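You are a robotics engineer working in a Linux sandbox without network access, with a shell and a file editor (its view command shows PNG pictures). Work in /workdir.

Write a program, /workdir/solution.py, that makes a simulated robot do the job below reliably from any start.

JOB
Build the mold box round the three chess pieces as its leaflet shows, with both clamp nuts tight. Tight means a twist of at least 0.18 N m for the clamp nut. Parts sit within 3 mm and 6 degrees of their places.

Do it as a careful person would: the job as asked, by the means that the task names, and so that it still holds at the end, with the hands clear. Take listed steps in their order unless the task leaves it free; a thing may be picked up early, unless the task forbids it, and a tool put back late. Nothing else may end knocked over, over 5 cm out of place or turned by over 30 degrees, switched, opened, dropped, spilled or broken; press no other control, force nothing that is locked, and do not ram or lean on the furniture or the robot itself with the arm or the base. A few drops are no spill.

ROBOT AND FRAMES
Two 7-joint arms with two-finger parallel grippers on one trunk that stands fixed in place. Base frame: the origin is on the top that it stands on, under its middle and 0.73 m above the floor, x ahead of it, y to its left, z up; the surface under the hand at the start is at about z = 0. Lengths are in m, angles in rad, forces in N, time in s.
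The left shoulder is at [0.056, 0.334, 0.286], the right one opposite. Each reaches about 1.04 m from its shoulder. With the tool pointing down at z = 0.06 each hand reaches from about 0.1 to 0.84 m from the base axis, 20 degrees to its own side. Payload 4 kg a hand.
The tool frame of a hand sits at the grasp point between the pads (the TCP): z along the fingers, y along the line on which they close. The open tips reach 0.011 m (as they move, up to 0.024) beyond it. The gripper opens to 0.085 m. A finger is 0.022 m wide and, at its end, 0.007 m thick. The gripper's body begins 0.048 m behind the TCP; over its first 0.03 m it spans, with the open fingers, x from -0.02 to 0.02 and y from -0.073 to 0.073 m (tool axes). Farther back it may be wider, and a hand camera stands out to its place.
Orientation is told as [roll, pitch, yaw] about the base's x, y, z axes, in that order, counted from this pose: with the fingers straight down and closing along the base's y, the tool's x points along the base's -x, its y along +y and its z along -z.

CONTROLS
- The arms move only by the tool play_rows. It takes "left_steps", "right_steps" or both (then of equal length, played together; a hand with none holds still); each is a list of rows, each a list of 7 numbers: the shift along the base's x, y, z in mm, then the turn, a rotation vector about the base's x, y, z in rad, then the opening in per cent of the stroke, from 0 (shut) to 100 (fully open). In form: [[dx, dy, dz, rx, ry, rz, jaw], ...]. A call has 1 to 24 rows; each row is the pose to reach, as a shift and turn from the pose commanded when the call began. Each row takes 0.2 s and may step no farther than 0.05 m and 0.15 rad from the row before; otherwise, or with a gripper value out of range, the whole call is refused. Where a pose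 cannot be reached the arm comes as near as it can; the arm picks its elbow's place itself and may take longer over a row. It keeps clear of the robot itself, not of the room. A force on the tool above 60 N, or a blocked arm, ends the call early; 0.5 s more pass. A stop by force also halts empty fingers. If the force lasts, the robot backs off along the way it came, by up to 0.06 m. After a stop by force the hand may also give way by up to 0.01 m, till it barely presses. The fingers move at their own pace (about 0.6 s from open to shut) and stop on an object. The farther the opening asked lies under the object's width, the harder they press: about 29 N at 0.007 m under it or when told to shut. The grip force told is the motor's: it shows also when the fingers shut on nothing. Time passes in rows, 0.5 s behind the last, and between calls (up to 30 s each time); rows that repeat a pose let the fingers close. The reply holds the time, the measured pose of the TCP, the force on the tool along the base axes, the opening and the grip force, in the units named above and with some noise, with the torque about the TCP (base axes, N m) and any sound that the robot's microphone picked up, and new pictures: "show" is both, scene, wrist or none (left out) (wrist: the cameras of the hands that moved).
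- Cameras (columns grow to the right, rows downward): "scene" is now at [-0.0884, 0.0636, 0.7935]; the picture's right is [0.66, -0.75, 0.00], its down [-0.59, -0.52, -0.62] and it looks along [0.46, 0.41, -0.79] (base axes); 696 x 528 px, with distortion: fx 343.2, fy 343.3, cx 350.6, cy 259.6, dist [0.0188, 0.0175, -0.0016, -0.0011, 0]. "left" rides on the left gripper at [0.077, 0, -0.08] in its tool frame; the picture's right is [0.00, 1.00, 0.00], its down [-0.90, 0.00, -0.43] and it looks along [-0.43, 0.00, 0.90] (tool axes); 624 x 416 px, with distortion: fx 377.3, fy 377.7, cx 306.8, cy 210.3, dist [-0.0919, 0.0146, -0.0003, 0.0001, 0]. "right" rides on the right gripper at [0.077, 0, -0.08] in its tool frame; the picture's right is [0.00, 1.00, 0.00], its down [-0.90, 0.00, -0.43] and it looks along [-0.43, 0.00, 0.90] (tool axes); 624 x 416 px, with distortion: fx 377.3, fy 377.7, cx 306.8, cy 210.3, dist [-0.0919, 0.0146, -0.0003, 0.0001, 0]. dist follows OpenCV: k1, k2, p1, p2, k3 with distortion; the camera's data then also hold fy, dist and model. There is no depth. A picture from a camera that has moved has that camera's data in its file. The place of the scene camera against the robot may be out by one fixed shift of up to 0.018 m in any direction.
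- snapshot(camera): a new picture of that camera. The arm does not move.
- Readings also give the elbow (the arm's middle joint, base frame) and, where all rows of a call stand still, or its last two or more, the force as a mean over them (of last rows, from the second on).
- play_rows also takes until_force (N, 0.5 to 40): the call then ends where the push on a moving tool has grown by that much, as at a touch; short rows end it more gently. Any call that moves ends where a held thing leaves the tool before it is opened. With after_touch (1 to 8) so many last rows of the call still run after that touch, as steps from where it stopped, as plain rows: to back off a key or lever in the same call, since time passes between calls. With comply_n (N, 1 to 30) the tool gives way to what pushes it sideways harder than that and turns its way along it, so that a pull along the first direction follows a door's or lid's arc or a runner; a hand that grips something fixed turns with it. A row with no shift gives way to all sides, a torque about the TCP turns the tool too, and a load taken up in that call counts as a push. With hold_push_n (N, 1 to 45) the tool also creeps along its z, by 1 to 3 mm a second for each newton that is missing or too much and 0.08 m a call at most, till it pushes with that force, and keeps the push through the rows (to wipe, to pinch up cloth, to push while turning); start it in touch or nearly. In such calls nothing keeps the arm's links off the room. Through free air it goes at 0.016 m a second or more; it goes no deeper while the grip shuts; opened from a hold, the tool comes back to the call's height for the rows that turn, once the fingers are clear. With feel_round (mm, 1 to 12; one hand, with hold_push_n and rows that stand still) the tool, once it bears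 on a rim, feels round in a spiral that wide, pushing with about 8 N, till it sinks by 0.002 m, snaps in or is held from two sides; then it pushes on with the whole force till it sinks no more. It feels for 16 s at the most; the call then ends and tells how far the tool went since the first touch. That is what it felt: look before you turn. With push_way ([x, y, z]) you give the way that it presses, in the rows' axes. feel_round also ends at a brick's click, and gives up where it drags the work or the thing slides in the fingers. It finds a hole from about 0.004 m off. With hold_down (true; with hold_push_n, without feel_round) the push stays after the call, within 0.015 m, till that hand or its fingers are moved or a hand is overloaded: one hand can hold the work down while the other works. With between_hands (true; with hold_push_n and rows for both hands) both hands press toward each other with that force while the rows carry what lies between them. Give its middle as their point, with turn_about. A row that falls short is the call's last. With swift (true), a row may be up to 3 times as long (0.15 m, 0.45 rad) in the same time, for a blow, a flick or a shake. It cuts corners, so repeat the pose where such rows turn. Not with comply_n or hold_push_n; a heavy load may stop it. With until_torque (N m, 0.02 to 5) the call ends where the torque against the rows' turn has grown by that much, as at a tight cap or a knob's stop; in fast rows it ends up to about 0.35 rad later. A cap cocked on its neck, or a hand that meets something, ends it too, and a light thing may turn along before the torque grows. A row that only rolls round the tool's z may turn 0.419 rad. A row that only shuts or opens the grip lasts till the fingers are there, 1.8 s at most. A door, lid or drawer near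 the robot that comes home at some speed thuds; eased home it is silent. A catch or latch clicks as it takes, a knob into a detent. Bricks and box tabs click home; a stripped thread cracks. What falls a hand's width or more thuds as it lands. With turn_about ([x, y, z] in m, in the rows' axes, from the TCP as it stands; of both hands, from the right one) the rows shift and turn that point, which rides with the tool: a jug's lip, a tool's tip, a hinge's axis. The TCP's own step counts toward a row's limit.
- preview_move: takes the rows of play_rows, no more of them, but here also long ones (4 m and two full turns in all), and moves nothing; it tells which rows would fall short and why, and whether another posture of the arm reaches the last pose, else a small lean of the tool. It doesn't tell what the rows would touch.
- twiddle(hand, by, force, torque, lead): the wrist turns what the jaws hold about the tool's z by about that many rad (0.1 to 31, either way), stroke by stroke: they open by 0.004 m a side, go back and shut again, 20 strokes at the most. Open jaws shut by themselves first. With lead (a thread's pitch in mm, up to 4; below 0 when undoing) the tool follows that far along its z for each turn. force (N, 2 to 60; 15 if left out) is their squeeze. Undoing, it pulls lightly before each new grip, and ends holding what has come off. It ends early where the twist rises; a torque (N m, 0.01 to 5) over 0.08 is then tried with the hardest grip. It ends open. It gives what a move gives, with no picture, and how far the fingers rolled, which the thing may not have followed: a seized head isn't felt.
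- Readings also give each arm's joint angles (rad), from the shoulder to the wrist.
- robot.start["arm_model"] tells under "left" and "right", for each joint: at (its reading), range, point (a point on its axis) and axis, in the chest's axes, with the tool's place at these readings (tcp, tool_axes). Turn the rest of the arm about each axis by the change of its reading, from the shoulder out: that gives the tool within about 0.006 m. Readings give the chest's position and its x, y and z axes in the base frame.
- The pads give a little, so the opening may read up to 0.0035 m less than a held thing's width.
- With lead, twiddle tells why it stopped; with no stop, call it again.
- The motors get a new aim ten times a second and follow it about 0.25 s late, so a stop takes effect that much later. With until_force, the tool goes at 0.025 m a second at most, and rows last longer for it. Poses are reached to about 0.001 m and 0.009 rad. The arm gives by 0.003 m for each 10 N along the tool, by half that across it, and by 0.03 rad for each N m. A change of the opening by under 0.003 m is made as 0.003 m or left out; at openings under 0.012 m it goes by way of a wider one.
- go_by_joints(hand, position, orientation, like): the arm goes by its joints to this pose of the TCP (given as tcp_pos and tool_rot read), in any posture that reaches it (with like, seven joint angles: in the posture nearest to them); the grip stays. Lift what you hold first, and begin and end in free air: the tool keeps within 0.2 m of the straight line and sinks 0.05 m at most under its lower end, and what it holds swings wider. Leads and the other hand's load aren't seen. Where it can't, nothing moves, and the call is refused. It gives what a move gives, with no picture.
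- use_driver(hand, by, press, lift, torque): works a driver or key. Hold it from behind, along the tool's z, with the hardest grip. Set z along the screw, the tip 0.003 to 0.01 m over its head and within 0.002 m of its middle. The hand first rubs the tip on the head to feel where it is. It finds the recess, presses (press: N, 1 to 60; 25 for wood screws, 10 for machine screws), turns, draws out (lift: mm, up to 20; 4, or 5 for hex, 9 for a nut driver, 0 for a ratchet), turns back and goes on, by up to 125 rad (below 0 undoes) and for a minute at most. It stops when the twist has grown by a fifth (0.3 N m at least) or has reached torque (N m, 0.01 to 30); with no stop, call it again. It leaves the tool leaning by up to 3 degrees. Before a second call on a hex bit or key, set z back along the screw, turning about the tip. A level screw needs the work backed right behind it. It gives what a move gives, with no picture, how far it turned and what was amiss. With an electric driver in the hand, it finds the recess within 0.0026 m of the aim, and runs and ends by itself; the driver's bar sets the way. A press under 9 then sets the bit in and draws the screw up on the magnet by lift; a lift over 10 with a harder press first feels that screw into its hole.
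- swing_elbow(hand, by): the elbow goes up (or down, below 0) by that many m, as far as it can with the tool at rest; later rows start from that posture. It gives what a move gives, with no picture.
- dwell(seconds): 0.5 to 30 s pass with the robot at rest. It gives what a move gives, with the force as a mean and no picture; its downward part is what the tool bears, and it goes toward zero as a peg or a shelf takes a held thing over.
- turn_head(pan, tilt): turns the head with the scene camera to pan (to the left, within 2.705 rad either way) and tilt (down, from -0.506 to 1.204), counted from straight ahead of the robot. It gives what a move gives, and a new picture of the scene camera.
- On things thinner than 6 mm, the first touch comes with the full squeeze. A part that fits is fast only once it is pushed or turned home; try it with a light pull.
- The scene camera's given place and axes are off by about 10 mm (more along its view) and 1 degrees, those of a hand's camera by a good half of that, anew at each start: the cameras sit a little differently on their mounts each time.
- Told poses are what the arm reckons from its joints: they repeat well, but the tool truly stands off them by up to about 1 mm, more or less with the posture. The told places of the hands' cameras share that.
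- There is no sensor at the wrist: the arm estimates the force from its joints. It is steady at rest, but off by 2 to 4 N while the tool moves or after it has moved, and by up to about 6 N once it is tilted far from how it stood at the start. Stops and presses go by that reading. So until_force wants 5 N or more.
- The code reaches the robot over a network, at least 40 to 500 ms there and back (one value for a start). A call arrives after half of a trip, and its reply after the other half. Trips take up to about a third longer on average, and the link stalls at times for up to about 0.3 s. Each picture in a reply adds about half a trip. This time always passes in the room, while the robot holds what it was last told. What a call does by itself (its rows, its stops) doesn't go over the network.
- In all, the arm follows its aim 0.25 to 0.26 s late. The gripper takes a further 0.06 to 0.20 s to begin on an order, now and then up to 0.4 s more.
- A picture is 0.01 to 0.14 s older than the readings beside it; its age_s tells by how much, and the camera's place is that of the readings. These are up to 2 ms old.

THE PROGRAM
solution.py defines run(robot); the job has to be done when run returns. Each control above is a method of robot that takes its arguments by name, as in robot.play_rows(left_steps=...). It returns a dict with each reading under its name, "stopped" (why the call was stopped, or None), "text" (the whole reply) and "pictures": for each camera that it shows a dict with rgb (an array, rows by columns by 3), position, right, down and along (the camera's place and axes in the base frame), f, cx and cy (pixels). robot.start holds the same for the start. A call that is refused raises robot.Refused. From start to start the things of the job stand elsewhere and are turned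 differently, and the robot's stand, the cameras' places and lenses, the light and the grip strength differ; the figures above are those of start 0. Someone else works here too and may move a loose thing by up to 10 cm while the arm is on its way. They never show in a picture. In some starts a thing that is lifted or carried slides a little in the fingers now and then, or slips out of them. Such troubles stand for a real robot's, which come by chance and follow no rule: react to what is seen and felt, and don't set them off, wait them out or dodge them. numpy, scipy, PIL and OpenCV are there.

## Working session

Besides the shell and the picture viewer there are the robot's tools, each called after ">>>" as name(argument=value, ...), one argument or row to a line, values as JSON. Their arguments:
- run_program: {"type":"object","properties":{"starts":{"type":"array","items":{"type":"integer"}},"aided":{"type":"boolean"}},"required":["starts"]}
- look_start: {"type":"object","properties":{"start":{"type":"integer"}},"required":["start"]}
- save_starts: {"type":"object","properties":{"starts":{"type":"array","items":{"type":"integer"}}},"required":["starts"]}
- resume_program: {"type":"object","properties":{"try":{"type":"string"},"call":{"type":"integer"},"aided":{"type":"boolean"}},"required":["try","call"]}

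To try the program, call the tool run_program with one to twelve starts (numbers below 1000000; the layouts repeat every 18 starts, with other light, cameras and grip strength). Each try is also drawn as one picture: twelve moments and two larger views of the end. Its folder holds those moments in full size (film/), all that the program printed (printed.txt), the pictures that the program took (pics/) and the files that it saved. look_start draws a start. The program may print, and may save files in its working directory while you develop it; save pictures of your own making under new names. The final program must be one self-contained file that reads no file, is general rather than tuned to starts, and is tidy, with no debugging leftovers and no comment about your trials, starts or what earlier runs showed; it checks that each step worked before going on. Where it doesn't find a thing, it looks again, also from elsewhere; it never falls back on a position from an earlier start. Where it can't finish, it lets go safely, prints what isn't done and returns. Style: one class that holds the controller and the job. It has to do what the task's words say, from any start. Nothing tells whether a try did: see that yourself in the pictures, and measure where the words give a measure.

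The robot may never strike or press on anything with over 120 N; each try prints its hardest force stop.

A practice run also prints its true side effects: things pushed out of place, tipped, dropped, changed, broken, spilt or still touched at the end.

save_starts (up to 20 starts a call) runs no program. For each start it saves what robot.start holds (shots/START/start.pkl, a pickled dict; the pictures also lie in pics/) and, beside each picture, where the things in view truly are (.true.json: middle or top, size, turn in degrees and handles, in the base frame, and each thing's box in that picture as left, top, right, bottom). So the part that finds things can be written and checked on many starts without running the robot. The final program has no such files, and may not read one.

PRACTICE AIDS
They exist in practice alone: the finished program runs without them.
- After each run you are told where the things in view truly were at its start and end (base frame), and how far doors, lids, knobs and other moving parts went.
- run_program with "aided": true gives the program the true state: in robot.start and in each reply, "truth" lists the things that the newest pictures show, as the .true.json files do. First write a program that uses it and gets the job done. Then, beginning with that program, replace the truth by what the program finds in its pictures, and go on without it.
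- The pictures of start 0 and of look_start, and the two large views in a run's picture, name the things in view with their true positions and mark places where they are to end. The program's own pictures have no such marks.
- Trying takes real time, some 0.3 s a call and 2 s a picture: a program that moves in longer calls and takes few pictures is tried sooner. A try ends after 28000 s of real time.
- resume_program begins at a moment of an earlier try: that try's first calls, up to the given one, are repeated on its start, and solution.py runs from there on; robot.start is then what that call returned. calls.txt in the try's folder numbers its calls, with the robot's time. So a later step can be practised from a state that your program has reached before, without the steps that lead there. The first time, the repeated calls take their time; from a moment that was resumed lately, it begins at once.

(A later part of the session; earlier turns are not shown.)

```bash
cd /workdir; cut -c1-420 runs/024_start16/printed.txt | grep -v "^ *$" | sed 's/(. nut., .0.36[0-9], 0.3[56][0-9], 0.093., -3[5678].0), //' | head -60
```

```text
[  1 t1232 c0 w80]    tw 12.5 5.533 4
[  1 t1232 c0 w80]    stopped twiddle the twist at the wrist rose to the torque asked for [0.3572, 0.5637, 0.1137] [0.0, 0.5, -1.2] 0.0389
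[  2 t1266 c0 w81] contact 0.05 yaw 103.3 [0.3572, 0.5637, 0.1137] w 0.0389 [('base', [0.36, 0.461, 0.049], -89.0), (' nut', [0.357, 0.563, 0.093], -25.0)]
[  8 t1273 c0 w96] slow yaw 91.9 [0.3574, 0.5638, 0.1134] w 0.0355 [('base', [0.36, 0.461, 0.049], -89.0), (' nut', [0.357, 0.563, 0.093], -47.0)]
[ 14 t1280 c0 w110] slow yaw 91.7 [0.3576, 0.5636, 0.1143] w 0.0364 [('base', [0.36, 0.461, 0.049], -89.0), (' nut', [0.357, 0.563, 0.093], -51.0)]
[ 20 t1287 c0 w126] slow yaw 92.0 [0.3568, 0.5636, 0.1133] w 0.0364 [('base', [0.359, 0.461, 0.049], -89.0), (' nut', [0.357, 0.563, 0.093], -52.0)]
[ 25 t1293 c0 w135] impact 36 yaw 74.6 [0.3577, 0.5638, 0.114] w 0.0355 [('base', [0.359, 0.461, 0.049], -89.0), (' nut', [0.357, 0.563, 0.093], -56.0)]
[ 30 t1300 c0 w146] impact 36 yaw 74.6 [0.3573, 0.5639, 0.1138] w 0.0355 [('base', [0.359, 0.461, 0.049], -89.0), (' nut', [0.357, 0.563, 0.093], -56.0)]
[ 35 t1306 c0 w156] impact 36 yaw 74.6 [0.3565, 0.5631, 0.1132] w 0.0355 [('base', [0.359, 0.461, 0.049], -89.0), (' nut', [0.357, 0.563, 0.093], -56.0)]
[ 40 t1313 c0 w165] impact 36 yaw 74.6 [0.3574, 0.5642, 0.1136] w 0.0355 [('base', [0.359, 0.461, 0.049], -89.0), (' nut', [0.357, 0.563, 0.093], -57.0)]
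[ 46 t1321 c0 w178] impact 60 yaw 69.1 [0.3568, 0.5643, 0.1136] w 0.0364 [('base', [0.359, 0.461, 0.049], -89.0), (' nut', [0.357, 0.563, 0.093], -57.0)]
[ 52 t1330 c0 w189] impact 60 yaw 68.8 [0.3576, 0.5631, 0.1139] w 0.0364 [('base', [0.359, 0.461, 0.049], -89.0), (' nut', [0.357, 0.563, 0.093], -57.0)]
[ 58 t1338 c0 w199] impact 60 yaw 69.0 [0.3573, 0.5639, 0.1137] w 0.0364 [('base', [0.359, 0.461, 0.049], -89.0), (' nut', [0.356, 0.563, 0.093], -57.0)]
[ 64 t1347 c0 w212] impact 60 yaw 68.9 [0.357, 0.563, 0.1133] w 0.0364 [('base', [0.359, 0.461, 0.049], -89.0), (' nut', [0.356, 0.563, 0.093], -58.0)]
[ 69 t1353 c0 w224] cocked 0.04 [-0.31, -0.09, -0.13] [-1.9, 1.6, -1.4] yaw 114.6 [0.3563, 0.5637, 0.1139] w 0.0256 [('base', [0.359, 0.461, 0.049], -89.0), (' nut', [0.357, 0.563, 0.093], -58.0)]
[ 72 t1355 c0 w233] rolled yaw 92.4 [0.3564, 0.5636, 0.114] w 0.0364 [('base', [0.359, 0.461, 0.049], -89.0), (' nut', [0.357, 0.563, 0.093], -58.0)]
[ 77 t1361 c0 w243] cocked 0.08 [-0.05, 0.03, -0.06] [-1.1, 0.1, -1.2] yaw 114.3 [0.3559, 0.5629, 0.1135] w 0.026 [('base', [0.359, 0.461, 0.049], -89.0), (' nut', [0.357, 0.563, 0.093], -58.0)]
[ 80 t1364 c0 w251] rolled yaw 91.8 [0.3558, 0.5636, 0.1139] w 0.0355 [('base', [0.359, 0.461, 0.049], -89.0), (' nut', [0.357, 0.563, 0.093], -58.0)]
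[ 86 t1370 c0 w263] swift yaw 91.8 [0.3571, 0.5646, 0.1139] w 0.0364 [('base', [0.359, 0.461, 0.049], -89.0), (' nut', [0.357, 0.563, 0.093], -58.0)]
[ 92 t1377 c0 w276] swift yaw 92.2 [0.357, 0.5632, 0.1136] w 0.0364 [('base', [0.359, 0.461, 0.049], -89.0), (' nut', [0.357, 0.563, 0.093], -58.0)]
[ 98 t1384 c1 w290] swift yaw 91.8 [0.3573, 0.5637, 0.1139] w 0.0364 [('base', [0.359, 0.461, 0.049], -89.0), (' nut', [0.357, 0.563, 0.093], -58.0)]
```

```bash
cd /workdir
for d in runs/017*; do echo "== $d"; grep -E -B3 "slipped" $d/printed.txt | grep -v "^--" | cut -c1-240 | head -24; done
```

```text
== runs/017_start16
[ 89 t244 c31 w228]   forget rook [0.314 0.271 0.   ]
[ 90 t247 c31 w232] picked rook width 0.0268 grip [ 6.8  0.2 53.9] [-177.8    9.5   15.3]
[ 91 t247 c31 w234]    stopped play_rows stopped in row 5 (left hand): the held thing left the tool; the commanded pose is now the measured one [0.3337, 0.3646, 0.1665] [-0.4, -0.8, -1.2] 0.0
[ 91 t249 c31 w234] TROUBLE RuntimeError('the rook slipped out of the fingers')
the rook slipped out of the fingers
[293 t653 c81 w714]   shows long wall True [0. 0. 0.] err [ 1.5 -0.3 -0.5] yaw -0 tilt 0
[295 t656 c81 w717]   forget long wall [0.377 0.695 0.003]
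[296 t656 c81 w719]    stopped play_rows stopped in row 6 (left hand): the held thing left the tool; the commanded pose is now the measured one [0.3772, 0.6949, 0.1282] [-0.7, -0.5, 0.5] 0.0
[296 t658 c81 w719] TROUBLE RuntimeError('the long wall slipped out of the fingers')
the long wall slipped out of the fingers
== runs/017_start17
== runs/017_start19
== runs/017_start20
[503 t1315 c102 w1257]   forget long wall [0.376 0.347 0.004]
[504 t1318 c102 w1261] picked long wall width 0.0048 grip [ 0.5 -0.8 69.3] [-179.8    0.1    0.7]
[505 t1318 c102 w1263]    stopped play_rows stopped in row 5 (left hand): the held thing left the tool; the commanded pose is now the measured one [0.3684, 0.2694, 0.1818] [-0.5, 4.0, 3.0] 0.0
[505 t1319 c102 w1263] TROUBLE RuntimeError('the long wall slipped out of the fingers')
the long wall slipped out of the fingers
== runs/017_start21
== runs/017_start23
[241 t594 c53 w637]   shows long wall True [0. 0. 0.] err [ 0.7 -1.3 -0.3] yaw -0 tilt 0
[243 t598 c53 w641]   forget long wall [0.376 0.324 0.004]
[244 t598 c53 w644]    stopped play_rows stopped in row 5 (left hand): the held thing left the tool; the commanded pose is now the measured one [0.3756, 0.3234, 0.125] [-1.3, 1.2, -0.7] 0.0
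[244 t600 c53 w644] TROUBLE RuntimeError('the long wall slipped out of the fingers')
the long wall slipped out of the fingers
== runs/017_start24
== runs/017_start27
== runs/017_start31
== runs/017_start33
[231 t505 c52 w553]   shows long wall True [0. 0. 0.] err [-0.9  0.7  0. ] yaw -0 tilt 0
[233 t509 c52 w556]   forget long wall [ 0.644 -0.074  0.004]
[234 t509 c52 w558]    stopped play_rows stopped in row 6 (right hand): the held thing left the tool; the commanded pose is now the measured one [0.6445, -0.0741, 0.1292] [1.3, -0.5, 0.2] 0.0
[234 t510 c52 w558] TROUBLE RuntimeError('the long wall slipped out of the fingers')
the long wall slipped out of the fingers
```

```bash
cd /workdir && ls && wc -l src/*.py && cat src/00_head.py src/10_geometry.py src/20_models.py src/30_arm.py
```

```text
dev
pics
runs
shots
solution.py
src
src_v1
src_v2
start0
v
    17 src/00_head.py
   141 src/10_geometry.py
   224 src/20_models.py
   204 src/30_arm.py
   475 src/40_vision.py
   921 src/50_class.py
  1982 total
"""Builds the mold box round the three chess pieces.

The order is the leaflet's: chess pieces, corner posts, walls, top frame, clamp nuts.
Parts are found by their colour and measured by fitting their outlines in the pictures
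of the hand cameras, which are first calibrated on the mold base. Each part is looked at
before it is taken, again in the hand over its seat, and once more after it is let go.
"""
from functools import cache
from itertools import product
from types import SimpleNamespace

import cv2
import numpy as np
from scipy.optimize import least_squares
from scipy.spatial import Delaunay, KDTree
from scipy.spatial.transform import Rotation


# ----------------------------------------------------------------------------
# Poses (4 x 4 matrices) and meshes
# ----------------------------------------------------------------------------

UP = np.array([0.0, 0.0, 1.0])
TOOL_DOWN = np.diag([-1.0, 1.0, -1.0])


def pose_of(position=(0, 0, 0), rotation=None):
    pose = np.eye(4)
    pose[:3, 3] = position
    if rotation is not None:
        pose[:3, :3] = rotation
    return pose


def turn(vector):
    return cv2.Rodrigues(np.asarray(vector, float))[0]


def turn_vector(rotation):
    return Rotation.from_matrix(rotation).as_rotvec()


def flat_pose(x, y, z=0.0, yaw=0.0):
    return pose_of((x, y, z), turn((0, 0, yaw)))


def nudge(six):
    """The pose of a shift (three numbers) and a turn (three more)."""
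    return pose_of(six[:3], turn(six[3:]))


def shifted(pose, shift):
    return pose_of(pose[:3, 3] + shift, pose[:3, :3])


def inverse(pose):
    return pose_of(-pose[:3, :3].T @ pose[:3, 3], pose[:3, :3].T)


def carry(pose, points):
    return np.asarray(points) @ pose[:3, :3].T + pose[:3, 3]


def turned_over(pose, point, axis, angle=np.pi):
    """A pose turned about an axis through a point, both in its own frame."""
    rotation = turn(angle * np.asarray(axis) / np.linalg.norm(axis))
    return pose @ pose_of(point - rotation @ point, rotation)


def levelled(pose, z=None):
    return flat_pose(*pose[:2, 3], pose[2, 3] if z is None else z, yaw_of(pose))


def yaw_of(pose):
    return np.arctan2(pose[1, 0], pose[0, 0])


def tilt_of(pose):
    return np.arccos(np.clip(pose[2, 2], -1, 1))


def apart(a, b):
    """Level distance between two poses."""
    return np.hypot(*(a[:2, 3] - b[:2, 3]))


def rectangle(half_x, half_y, x=0.0, y=0.0):
    return np.array([[-1, -1], [1, -1], [1, 1], [-1, 1]]) * [half_x, half_y] + [x, y]


def circle(radius, x=0.0, y=0.0, sides=32):
    angle = np.arange(sides) * 2 * np.pi / sides
    radius = radius * (1 + np.pi ** 2 / (3 * sides ** 2))
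    return radius * np.c_[np.cos(angle), np.sin(angle)] + [x, y]


def solid(shell, *holes, colour):
    """A closed mesh in m from rings (z, anticlockwise polygon) in mm, listed bottom up."""
    points, faces, ends = [], [], ([], [])
    for k, rings in enumerate((shell,) + holes):
        n, first = len(rings[0][1]), len(points)
        for z, polygon in rings:
            points += [(x, y, z) for x, y in polygon]
        for low in range(first, len(points) - n, n):
            for i in range(n):
                a, b = low + i, low + (i + 1) % n
                pair = [(a, b, b + n), (a, b + n, a + n)]
                faces += [face[::-1] for face in pair] if k else pair
        ends[0].append(np.arange(first, first + n))
        ends[1].append(np.arange(len(points) - n, len(points)))
    points = np.array(points, float)
    for loops, order in zip(ends, (-1, 1)):
        index = np.concatenate(loops)
        for face in index[Delaunay(points[index, :2]).simplices]:
            middle = tuple(points[face, :2].mean(0))
            inside = sum(cv2.pointPolygonTest(points[loop, :2].astype("f4"), middle, False) > 0
                         for loop in loops)
            if inside == 1:
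                faces.append(tuple(face[::order]))
    return mesh_of(points / 1000, np.array(faces), np.full(len(faces), colour))


def block(half_x, half_y, low, high, x=0.0, y=0.0, *, colour):
    polygon = rectangle(half_x, half_y, x, y)
    return solid([(low, polygon), (high, polygon)], colour=colour)


def turned(profile, x=0.0, y=0.0, sides=32):
    """The rings of a lathe profile of (z, radius)."""
    return [(z, circle(radius, x, y, sides)) for z, radius in profile]


def mesh_of(points, faces, colours):
    owner = {(face[i], face[(i + 1) % 3]): k for k, face in enumerate(faces) for i in range(3)}
    edges = [(a, b, k, owner[b, a]) for (a, b), k in owner.items() if a < b and (b, a) in owner]
    return SimpleNamespace(points=points, faces=faces, colours=colours, edges=np.array(edges))


def joined(*meshes):
    firsts = np.cumsum([(0, 0)] + [(len(mesh.points), len(mesh.faces)) for mesh in meshes], axis=0)
    return SimpleNamespace(points=np.vstack([mesh.points for mesh in meshes]),
                           faces=np.vstack([mesh.faces + first[0] for mesh, first in zip(meshes, firsts)]),
                           edges=np.vstack([mesh.edges + first.repeat(2) for mesh, first in zip(meshes, firsts)]),
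                           colours=np.concatenate([mesh.colours for mesh in meshes]))


def moved(mesh, pose):
    return SimpleNamespace(**{**vars(mesh), "points": carry(pose, mesh.points)})


def surface_points(mesh, spacing=0.003):
    points = []
    for a, b, c in mesh.points[mesh.faces]:
        steps = int(np.linalg.norm([b - a, c - a, c - b], axis=1).max() / spacing) + 1
        u, v = np.array(np.triu_indices(steps + 1))[:, :, None] / steps
        points.append(a + u * (b - a) + (1 - v) * (c - a))
    points = np.vstack(points)
    return points[np.unique(np.round(points / spacing), axis=0, return_index=True)[1]]


# ----------------------------------------------------------------------------
# The kit. Shapes are given in mm, with the origin in the middle of the underside.
# ----------------------------------------------------------------------------

BLUE, WHITE, PURPLE, GREEN, IVORY, YELLOW, ORANGE, WOOD, SHINY, STEEL, BLACK, PAPER = range(12)

SOCKET_FLOOR, POCKET_FLOOR, BASE_TOP, WALL_TOP, FRAME_TOP, THREAD_TOP, STUD_TOP = 8, 11, 16, 78, 86, 92, 97
SOCKET_X, SOCKET_Y, STUD_X = 68, 36, 102
POCKETS = {"rook": (-39, 18.4), "bishop": (2, 15.9), "pawn": (39, 13.4)}
CORNERS = ((-1, -1), (1, -1), (1, 1), (-1, 1))
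RACK_SLOTS = (("short wall", -60), ("long wall", -20), ("short wall", 20), ("long wall", 60))
RACK_FLOOR, RACK_TOP = 4, 16


def base_mesh():
    holes, floors = [], []
    for a, b in CORNERS:
        at = (a * SOCKET_X, b * SOCKET_Y)
        holes.append([(z, rectangle(half, half, *at))
                      for z, half in ((0, 10.25), (BASE_TOP - 2, 10.25), (BASE_TOP, 11.1))])
        floors.append(block(10.25, 10.25, 1, SOCKET_FLOOR, *at, colour=WHITE))
    for x, radius in POCKETS.values():
        holes.append(turned([(0, radius), (BASE_TOP - 2, radius), (BASE_TOP, radius + 0.85)], x))
        floors.append(solid(turned([(1, radius), (POCKET_FLOOR, radius)], x), colour=WHITE))
    studs = [solid(turned([(BASE_TOP, 3.3), (STUD_TOP, 3.3)], x, sides=8), colour=STEEL)
             for x in (-STUD_X, STUD_X)]
    slab = solid([(z, rectangle(118, 54)) for z in (0, BASE_TOP)], *holes, colour=BLUE)
    return joined(slab, *floors, *studs)


def post_mesh():
    """A post with its grooves toward +x and +y."""
    def section(h, g):
        return np.array([(-h, -h), (h, -h), (h, -g), (5, -g), (5, g), (h, g),
                         (h, h), (g, h), (g, 5), (-g, 5), (-g, h), (-h, h)], float)
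    return solid([(0, section(8.7, 4.2)), (2.5, section(10, 3)), (66.5, section(10, 3)),
                  (69, section(8.7, 4.2))], colour=PURPLE)


def wall_mesh(half):
    rings = ((0, half - 3, 1.7), (3, half, 2.5), (59, half, 2.5), (62, half - 3, 1.7))
    return solid([(z, rectangle(x, y)) for z, x, y in rings], colour=ORANGE)


def frame_mesh():
    bevel = ((0, 1.3), (1.5, 0), (6.5, 0), (8, 1.3))
    window = [(z, rectangle(63.8 + more, 31.8 + more)) for z, more in bevel]
    bores = [turned([(z, 3.35 + more) for z, more in bevel], x, sides=12) for x in (-STUD_X, STUD_X)]
    return solid([(z, rectangle(116, 48)) for z in (0, 8)], window, *bores, colour=GREEN)


def leaflet_mesh(foot):
    """A leaflet that leans back from the x axis toward +y, with a foot of this depth."""
    return solid([(0, rectangle(210, foot / 2, 0, foot / 2)), (265, rectangle(210, 1, 0, 134))], colour=PAPER)


def piece_mesh(*profile):
    return solid(turned(profile, sides=20), colour=IVORY)


def pattern_of(face, half, cell, window=(0, 0)):
    """Points in and round a rectangular face, weighed to tell how well a colour fills just that face."""
    grid = np.dstack(np.meshgrid(*(np.arange(step / 2 - h - 3 * cell[0], h + 3 * cell[0], step)
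                                   for h, step in zip(half, cell)))).reshape(-1, 2)
    inside = (np.abs(grid) < half).all(1) & ~(np.abs(grid) < window).all(1)
    points = carry(face, np.c_[grid, np.zeros(len(grid))] / 1000)
    points[:, 2] = np.maximum(points[:, 2].round(4), 0)
    return SimpleNamespace(points=points, cell=cell[0] / 1000,
                           weights=(inside / inside.sum() - ~inside / (~inside).sum()) / 2)


def hold_of(point, width, deep, corner=(), across=(0, 0, 0)):
    """A place where the pads close on a part, `width` apart, along y as turned by `across`.

    The point lies so `deep` behind the middle of the pads' tips, or so far within a `corner` of the pads.
    """
    bites = [(depth, 0) for depth in deep] + [(depth, side * (11 - depth)) for depth in corner for side in (-1, 1)]
    return SimpleNamespace(point=np.array(point) / 1000, width=width / 1000, bites=np.array(bites) / 1000,
                           across=turn(np.radians(across)))


def kind_of(mesh, holds=(), spins=1, turns=1, flip=None, stances=(), room=18, floor=-np.inf,
            pattern=None, hull=None, face=None, spacing=3):
    """A kind of thing and how it is handled.

    spins: ways round its z that the holds repeat; turns: ways round that it fits its seat;
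    flip: a level axis about which it may be turned over; stances: other turns in which it stays put;
    room: extra opening of the fingers; floor: the least height of their tips;
    hull: the room that it may take; face: the rim that is plain to see from above.
    """
    low, high = mesh.points.min(0), mesh.points.max(0)
    middle = (low + high) / 2
    sides = [np.eye(4)] + ([turned_over(np.eye(4), middle, flip)] if flip else [])

    def ways(count):
        return np.array([side @ flat_pose(0, 0, 0, 2 * np.pi * k / count) for side in sides for k in range(count)])

    return SimpleNamespace(
        mesh=mesh, cloud=surface_points(hull or mesh, spacing / 1000), colour=mesh.colours[0], pattern=pattern,
        face=face or mesh, middle=middle, half=(high - low) / 2, box=(middle[None], (high - low)[None] / 2),
        holds=holds, spins=ways(spins), turns=ways(turns), room=room / 1000, floor=floor / 1000,
        stances=[turn(np.radians(stance)) for stance in ((0, 0, 0), *stances)])


def piece_kind(mesh, height, width, **more):
    return kind_of(mesh, [hold_of((0, 0, height), width, [11], [5.5])], ROUND, ROUND, stances=[(0, 100, 0)], **more)


def wall_kind(half, deep, edges):
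    """A wall is held by its faces; one that lies flat is taken by two of its edges."""
    holds = [hold_of((0, 0, 54), 5, [deep])] + [hold_of(point, width, [], [3, 1.4], across)
                                                for point, width, across in edges]
    return kind_of(wall_mesh(half), holds, 2, 2, (0, 1, 0), [(0, 90, 0), (90, 0, 0)])


def ring_mesh(z, outer, inner):
    return solid(*(turned([(z - 0.1, radius), (z + 0.1, radius)], sides=24) for radius in (outer, inner)), colour=SHINY)


ROUND = 24
ROOK_STEM = ((0, 18), (7, 18), (8, 17), (12, 10.8), (36, 9.5), (36.2, 13.5))
NUT_BORE = ((0, 4), (1.5, 3), (12.5, 3), (14, 4))
NUT_BODY, NUT_BOSS = (0, 0, 0.009), ring_mesh(0.1, 7, 3.8)
LEAFLET_FACE = pose_of((0, 0.067, 0.1325), turn((np.arctan2(265, 134), 0, 0)))
KINDS = {
    "base": kind_of(base_mesh(), spacing=4, pattern=pattern_of(flat_pose(0, 0, BASE_TOP / 1000), (118, 54), (6, 6))),
    "rack": kind_of(block(72, 75.5, 0, RACK_TOP, colour=WOOD), spacing=5,
                    pattern=pattern_of(flat_pose(0, 0, RACK_TOP / 1000), (72, 75), (6, 6))),
    "rest": kind_of(block(112, 48, 0, 5, colour=WOOD), spacing=5),
    "leaflet": kind_of(leaflet_mesh(2), hull=leaflet_mesh(193), spacing=12,
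                       pattern=pattern_of(LEAFLET_FACE, (210, 148), (12, 24))),
    "rook": piece_kind(piece_mesh(*ROOK_STEM, (44, 13.5), (47, 12)), 41, 27, face=joined(
        piece_mesh(*ROOK_STEM, (40, 13.5)), solid(turned([(40, 14), (49, 14)]), colour=BLACK))),
    "bishop": piece_kind(piece_mesh((0, 15.5), (7, 15.5), (8, 14.5), (12, 9.6), (33.2, 4.8), (33.4, 8.9),
                                    (35, 8.9), (35.2, 4.5), (40.6, 8.4), (43.6, 8.4), (55, 1.8)), 37, 18),
    "pawn": piece_kind(piece_mesh((0, 13), (7, 13), (8, 12), (12, 8.4), (27.2, 4.4), (27.4, 8.9), (29, 8.9),
                                  (29.2, 4), (31.8, 6.6), (34.7, 7.8), (38.1, 7.8), (41, 6.6), (43.2, 4.2),
                                  (44.4, 1.4)), 31, 18),
    "post": kind_of(post_mesh(), [hold_of((0, 0, 57), 20, [12], [5.5]), hold_of((0, 0, 40), 20, [], [5.5])],
                    4, 1, (1, 1, 0)),
    "long wall": wall_kind(62.5, 9, [((x, 0, 31), 62, (90, 0, 0)) for x in (0, -25, 25)]),
    "short wall": wall_kind(30.5, 6, [((0, 0, z), 61, (0, 0, 90)) for z in (36, 46)]
                            + [((x, 0, 31), 62, (90, 0, 0)) for x in (0, 15)]),
    "frame": kind_of(frame_mesh(), [hold_of((x, 40, 4), 16, [7], [5.5, 3]) for x in (0, -22, 22, -40, 40)],
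                     2, 2, (0, 1, 0), room=16, floor=-5,
                     pattern=pattern_of(flat_pose(0, 0, 0.02), (116, 48), (5, 5), (64, 32))),
    "nut": kind_of(solid(turned([(0, 7), (4, 7), (4.1, 13), (14, 13)], sides=24), turned(NUT_BORE, sides=12),
                         colour=YELLOW), [hold_of(np.multiply(NUT_BODY, 1000), 26, [4.5], [5.5, 3])], ROUND, ROUND,
                   stances=[(0, 90, 0)], room=16, face=ring_mesh(13.9, 12.9, 3.8)),
}
SMALL_PARTS = {PURPLE: ("post",), IVORY: ("rook", "bishop", "pawn", "nut")}
PARTS = {**SMALL_PARTS, ORANGE: ("short wall", "long wall"), GREEN: ("frame",)}


def thing_of(kind, pose, astray=False):
    """A thing in the room. `seen_from` is the distance of the look that placed it; a part astray has fallen over."""
    return SimpleNamespace(kind=kind, pose=pose, astray=astray, seen_from=np.inf, sure=False, doubts=0)


def all_but(things, some):
    return [thing for thing in things if not any(thing is other for other in some)]


def body_of(thing):
    return KINDS[thing.kind].mesh, thing.pose


def face_of(part):
    return KINDS[part.kind].mesh if part.astray else KINDS[part.kind].face


def middle_of(thing):
    return carry(thing.pose, KINDS[thing.kind].middle)


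def height_of(kind, pose):
    """The heights of a kind's lowest and highest points at a pose."""
    heights = carry(pose, kind.mesh.points)[:, 2]
    return heights.min(), heights.max()


def resting(kind, rotation, at):
    """The pose at which a kind, turned so, rests with its middle over a point."""
    pose = pose_of(-rotation @ kind.middle, rotation)
    return shifted(pose, np.asarray(at) - UP * height_of(kind, pose)[0])


def grounded(kind, pose):
    """The pose put down on the table where it nearly touches that."""
    low = height_of(kind, pose)[0]
    return shifted(pose, -UP * low) if low < 0.002 else pose


def place_of(kind, holder, pose, depth=0.0, stop=0.0, astray=False):
    """A place for a part, at a pose on a holder. It meets its guide `depth` above that and slides in to `stop`."""
    return SimpleNamespace(kind=kind, holder=holder, pose=pose, depth=depth, stop=stop, astray=astray, part=None)


def pose_at(place):
    return place.holder.pose @ place.pose


def leaflet_seats(base):
    """The places on the mold base, in the order of the leaflet's steps."""
    def seat(kind, x, y, z, quarter_turns, mouth, stop=None):
        return place_of(kind, base, flat_pose(x / 1000, y / 1000, z / 1000, quarter_turns * np.pi / 2),
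                        (mouth - z) / 1000, ((stop or z) - z) / 1000)

    return ([seat(kind, x, 0, POCKET_FLOOR, 0, BASE_TOP) for kind, (x, _) in POCKETS.items()]
            + [seat("post", a * SOCKET_X, b * SOCKET_Y, SOCKET_FLOOR, k, BASE_TOP) for k, (a, b) in enumerate(CORNERS)]
            + [seat("short wall", x, 0, BASE_TOP, 1, WALL_TOP - 1) for x in (-SOCKET_X, SOCKET_X)]
            + [seat("long wall", 0, y, BASE_TOP, 0, WALL_TOP - 1) for y in (-SOCKET_Y, SOCKET_Y)]
            + [seat("frame", 0, 0, WALL_TOP, 0, STUD_TOP)]
            + [seat("nut", x, 0, FRAME_TOP, 0, STUD_TOP, THREAD_TOP) for x in (-STUD_X, STUD_X)])


def rack_places(rack, name, stance):
    """The slots of the rack that take a wall in this stance."""
    kind = KINDS[name]
    return [place_of(name, rack, resting(kind, stance, (0, y / 1000, RACK_FLOOR / 1000)),
                     (RACK_TOP - RACK_FLOOR) / 1000, astray=stance[2, 2] < 0.9)
            for other, y in RACK_SLOTS if np.abs(stance[0]) @ kind.half < KINDS[other].half[0] + 0.001]


# ----------------------------------------------------------------------------
# Gripper and arm
# ----------------------------------------------------------------------------

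HANDS = ("left", "right")
STROKE = 0.085
CAMERA_AT = np.array([0.077, 0.0, -0.08])
CAMERA_LOOKS = np.array([-0.43, 0.0, 0.903])


def tip_reach(opening):
    """How far the finger tips stand beyond the TCP."""
    return np.sqrt(0.0575 ** 2 - (opening / 2 - 0.0057) ** 2) - 0.033


def gripper_boxes(opening):
    """The gripper as boxes (middle, half size) in the tool frame; the fingers come first."""
    inner, tip = opening * 500, tip_reach(opening) * 1000
    finger = [(11, inner, inner + 7.5, tip - 38, tip), (8, inner + 7, inner + 14, tip - 40, tip - 9),
              (14, inner, inner + 32, tip - 58, tip - 38)]
    spans = [(-x, x, side * a, side * b, low, high) for x, a, b, low, high in finger for side in (-1, 1)]
    spans += [(-20, 20, -max(66, inner + 32), max(66, inner + 32), -95, min(tip - 58, -40)),
              (-45, 45, -45, 45, -330, -80), (-62, -38, -18, 18, -112, -68),
              (40, 104, -20, 20, -115, -70), (40, 95, -48, 48, -162, -132)]
    spans = np.array(spans).reshape(-1, 3, 2) / 1000
    return spans.mean(2), np.abs(np.diff(spans)[..., 0]) / 2


def finger_mesh(opening):
    middles, halves = (1000 * array[:6] for array in gripper_boxes(opening))
    return joined(*(block(h[0] + 1, h[1] + 0.5, m[2] - h[2], m[2] + h[2] + 1, m[0], m[1], colour=BLACK)
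                    for m, h in zip(middles, halves)))


def box_gap(pose, boxes, cloud, within=0.04):
    """The least distance, up to `within`, between points and boxes that ride on a pose."""
    middles, halves = boxes
    points = carry(inverse(pose), cloud)
    near = (points > (middles - halves).min(0) - within) & (points < (middles + halves).max(0) + within)
    beyond = np.abs(points[near.all(1)][:, None] - middles) - halves
    gaps = np.linalg.norm(np.maximum(beyond, 0), axis=2) + np.minimum(beyond.max(2), 0)
    return gaps.min(initial=within)


def lowest(pose, boxes):
    middles, halves = boxes
    return (carry(pose, middles)[:, 2] - halves @ np.abs(pose[2, :3])).min()


def tool_rotation(yaw, pitch=0.0, roll=0.0):
    return Rotation.from_euler("xyz", (roll, pitch, yaw)).as_matrix() @ TOOL_DOWN


def tool_angles(pose):
    """Roll, pitch and yaw as the robot tells them."""
    return Rotation.from_matrix(pose[:3, :3] @ TOOL_DOWN).as_euler("xyz")


def arm_of(model, chest):
    points = carry(chest, model["point"])
    axes = np.array(model["axis"]) @ chest[:3, :3].T
    tool = chest @ pose_of(model["tcp"], Rotation.from_matrix(np.array(model["tool_axes"]).T).as_matrix())
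    return SimpleNamespace(at=np.array(model["at"]), limits=np.array(model["range"]), points=points,
                           axes=axes / np.linalg.norm(axes, axis=1)[:, None], tool=tool, shoulder=points[1])


def forward(arm, joints):
    """The tool's pose and its Jacobian."""
    rotation, shift, points, axes = np.eye(3), np.zeros(3), [], []
    for point, axis, angle in zip(arm.points, arm.axes, joints - arm.at):
        points.append(rotation @ point + shift)
        axes.append(rotation @ axis)
        rotation = rotation @ turn(axis * angle)
        shift = points[-1] - rotation @ point
    tool = pose_of(shift, rotation) @ arm.tool
    return tool, np.vstack([np.cross(axes, tool[:3, 3] - np.array(points)).T, np.array(axes).T])


def follow(arm, joints, pose, rounds, mobility=np.ones(7)):
    """The joints that reach a pose by the least motion, or None."""
    for _ in range(rounds):
        tool, jacobian = forward(arm, joints)
        error = np.r_[pose[:3, 3] - tool[:3, 3], cv2.Rodrigues(pose[:3, :3] @ tool[:3, :3].T)[0][:, 0]]
        if np.abs(error).max() < 0.001:
            return joints
        jacobian = jacobian * mobility
        step = jacobian.T @ np.linalg.solve(jacobian @ jacobian.T + 1e-4 * np.eye(6), error)
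        joints = joints + step * min(1, 0.6 / np.abs(step).max())
    return None


def slack(arm, joints):
    """How far the joints are from their ends; a nearly straight elbow counts as an end."""
    if joints is None:
        return -1.0
    return min((joints - arm.limits[:, 0]).min(), (arm.limits[:, 1] - joints).min(), (joints[3] - 0.2) / 2)


def upright_posture(arm, pose):
    """The joints for a pose with the elbow up, or None."""
    wrist = pose[:3, 3] - pose[:3, 2] * np.linalg.norm(arm.points[5] - arm.tool[:3, 3]) - arm.shoulder
    if not 0.235 < np.linalg.norm(wrist) < 0.735:
        return None
    bearing, way = np.arctan2(wrist[1], wrist[0]), np.sign(arm.axes[0, 2])
    seed = [way * bearing, 0.6, 0, 1.6, 0, 0.95, np.pi - way * (bearing - tool_angles(pose)[2])]
    joints = follow(arm, np.array(seed), pose, 25, np.array([1, 1, 0, 1, 1, 1, 1]))
    return None if joints is None else (joints + np.pi) % (2 * np.pi) - np.pi


def route(start, goal, height, extra_turn, pivot=None):
    """Poses up to a height, across (straight, or round a pivot) and down to the goal."""
    first, last = tool_angles(start), tool_angles(goal)
    last[2] = first[2] + (last[2] - first[2] + np.pi) % (2 * np.pi) - np.pi + extra_turn
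    a, b = (np.r_[pose[:2, 3], max(height, pose[2, 3])] for pose in (start, goal))
    path = line(start, pose_of(a, start[:3, :3]))
    count = int(max(np.linalg.norm(b - a) / 0.012, np.abs(last - first).max() / 0.06)) + 1
    for t in np.arange(1, count + 1) / count:
        at = a + t * (b - a)
        if pivot is not None:
            u, v = (complex(*(end[:2] - pivot[:2])) for end in (a, b))
            spot = np.exp(np.log(u) + t * (np.log(v) - np.log(u)))
            at[:2] = pivot[:2] + [spot.real, spot.imag]
        path.append(pose_of(at, tool_rotation(*(first + t * (last - first))[::-1])))
    return path + line(path[-1], goal)[1:]


def between(a, b, t):
    rotation = turn(t * turn_vector(b[:3, :3] @ a[:3, :3].T)) @ a[:3, :3]
    return pose_of(a[:3, 3] + t * (b[:3, 3] - a[:3, 3]), rotation)


def step_between(a, b):
    """The shift and the turn from one pose to another, in base axes."""
    return np.r_[b[:3, 3] - a[:3, 3], turn_vector(b[:3, :3] @ a[:3, :3].T)]


def line(start, goal):
    step = step_between(start, goal)
    count = int(max(np.linalg.norm(step[:3]) / 0.012, np.linalg.norm(step[3:]) / 0.06)) + 1
    return [between(start, goal, t) for t in np.arange(count + 1) / count]


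def paced(path, stride, eased):
    """One pose per row along a path, at most `stride` m and 0.125 rad apart."""
    steps = np.array([step_between(a, b) for a, b in zip(path, path[1:])])
    cost = np.maximum(np.linalg.norm(steps[:, :3], axis=1) / stride, np.linalg.norm(steps[:, 3:], axis=1) / 0.125)
    marks = np.r_[0, np.cumsum(cost + 1e-6)]
    speeds = np.ones(int(np.ceil(marks[-1])))
    if eased:
        speeds = np.r_[0.4, speeds, 0.4]
    places = np.interp(np.cumsum(speeds) / speeds.sum() * marks[-1], marks, np.arange(len(path)))
    lows = np.minimum(places.astype(int), len(path) - 2)
    return [between(path[k], path[k + 1], at - k) for k, at in zip(lows, places)]


def rod(a, b, radius):
    """Points on a rod with round ends."""
    k = np.arange(100) + 0.5
    ring = np.sqrt(1 - (1 - k / 50) ** 2)
    ball = radius * np.c_[ring * np.cos(2.4 * k), ring * np.sin(2.4 * k), 1 - k / 50]
    return (np.linspace(a, b, int(np.linalg.norm(np.subtract(a, b)) / 0.03) + 2)[:, None] + ball).reshape(-1, 3)


def trunk_cloud(arms):
    """Points on the trunk, the mast and the arms' columns."""
    return np.vstack([rod((0, 0, 0), (0, 0, 0.3), 0.055), rod((-0.05, 0, 0.3), (-0.05, 0, 0.8), 0.04)]
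                     + [rod(arm.points[0] * [1, 1, 0], arm.shoulder, 0.064) for arm in arms])


def aimed_tool(target, distance, yaw, slant):
    """The tool's pose when its camera has the target a little above the middle of its picture."""
    sight = np.array([-0.3, 0.0, 0.954])
    rotation = tool_rotation(yaw, 0.305 - slant)
    return pose_of(target - rotation @ (distance * sight + CAMERA_AT), rotation)


@cache
def grasps_of(name):
    """All ways to hold a kind: the tool's poses in its frame, the widths held, how poor each is, and the boxes."""
    kind, found = KINDS[name], {}
    for hold, roll, flip in product(kind.holds, np.radians(np.arange(0, 360, 10)), (0, np.pi)):
        rotation, boxes = hold.across @ tool_rotation(0, roll) @ turn((0, 0, flip)), gripper_boxes(hold.width)
        for depth, side in hold.bites:
            pose = pose_of(hold.point - rotation @ (side, 0, tip_reach(hold.width) - depth), rotation)
            if box_gap(pose, boxes, kind.cloud) > -0.0012 and lowest(pose, boxes) > kind.floor:
                poor = 8 * abs(hold.point[0]) + (0.75 - 80 * depth if side else 0)
                for spun in kind.spins @ pose:
                    found[(spun.round(4) + 0.0).tobytes()] = (spun, hold.width, poor, *boxes)
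    poses, widths, poor, middles, halves = map(np.array, zip(*found.values()))
    return SimpleNamespace(poses=poses, widths=widths, poor=poor, middles=middles, halves=halves)


def leans_of(grasps, pose, floor, most_lean, most_cant):
    """For a part at a pose: how far the tool leans in each grasp, and infinite where it would be too low or too flat.

    The cant is the slope of the line on which the fingers close.
    """
    rows = pose[2] @ grasps.poses
    lows = (grasps.middles @ rows[:, :3, None] - grasps.halves @ np.abs(rows[:, :3, None]))[..., 0] + rows[:, 3:]
    lean, cant = np.arccos(np.clip(-rows[:, 2], -1, 1)), np.abs(rows[:, 1])
    fine = (lean < most_lean) & (cant < most_cant) & (lows[:, :4].min(1) > floor + 0.0004) & (lows[:, 4:].min(1) > 0.006)
    return np.where(fine, lean + 2 * cant, np.inf)
```

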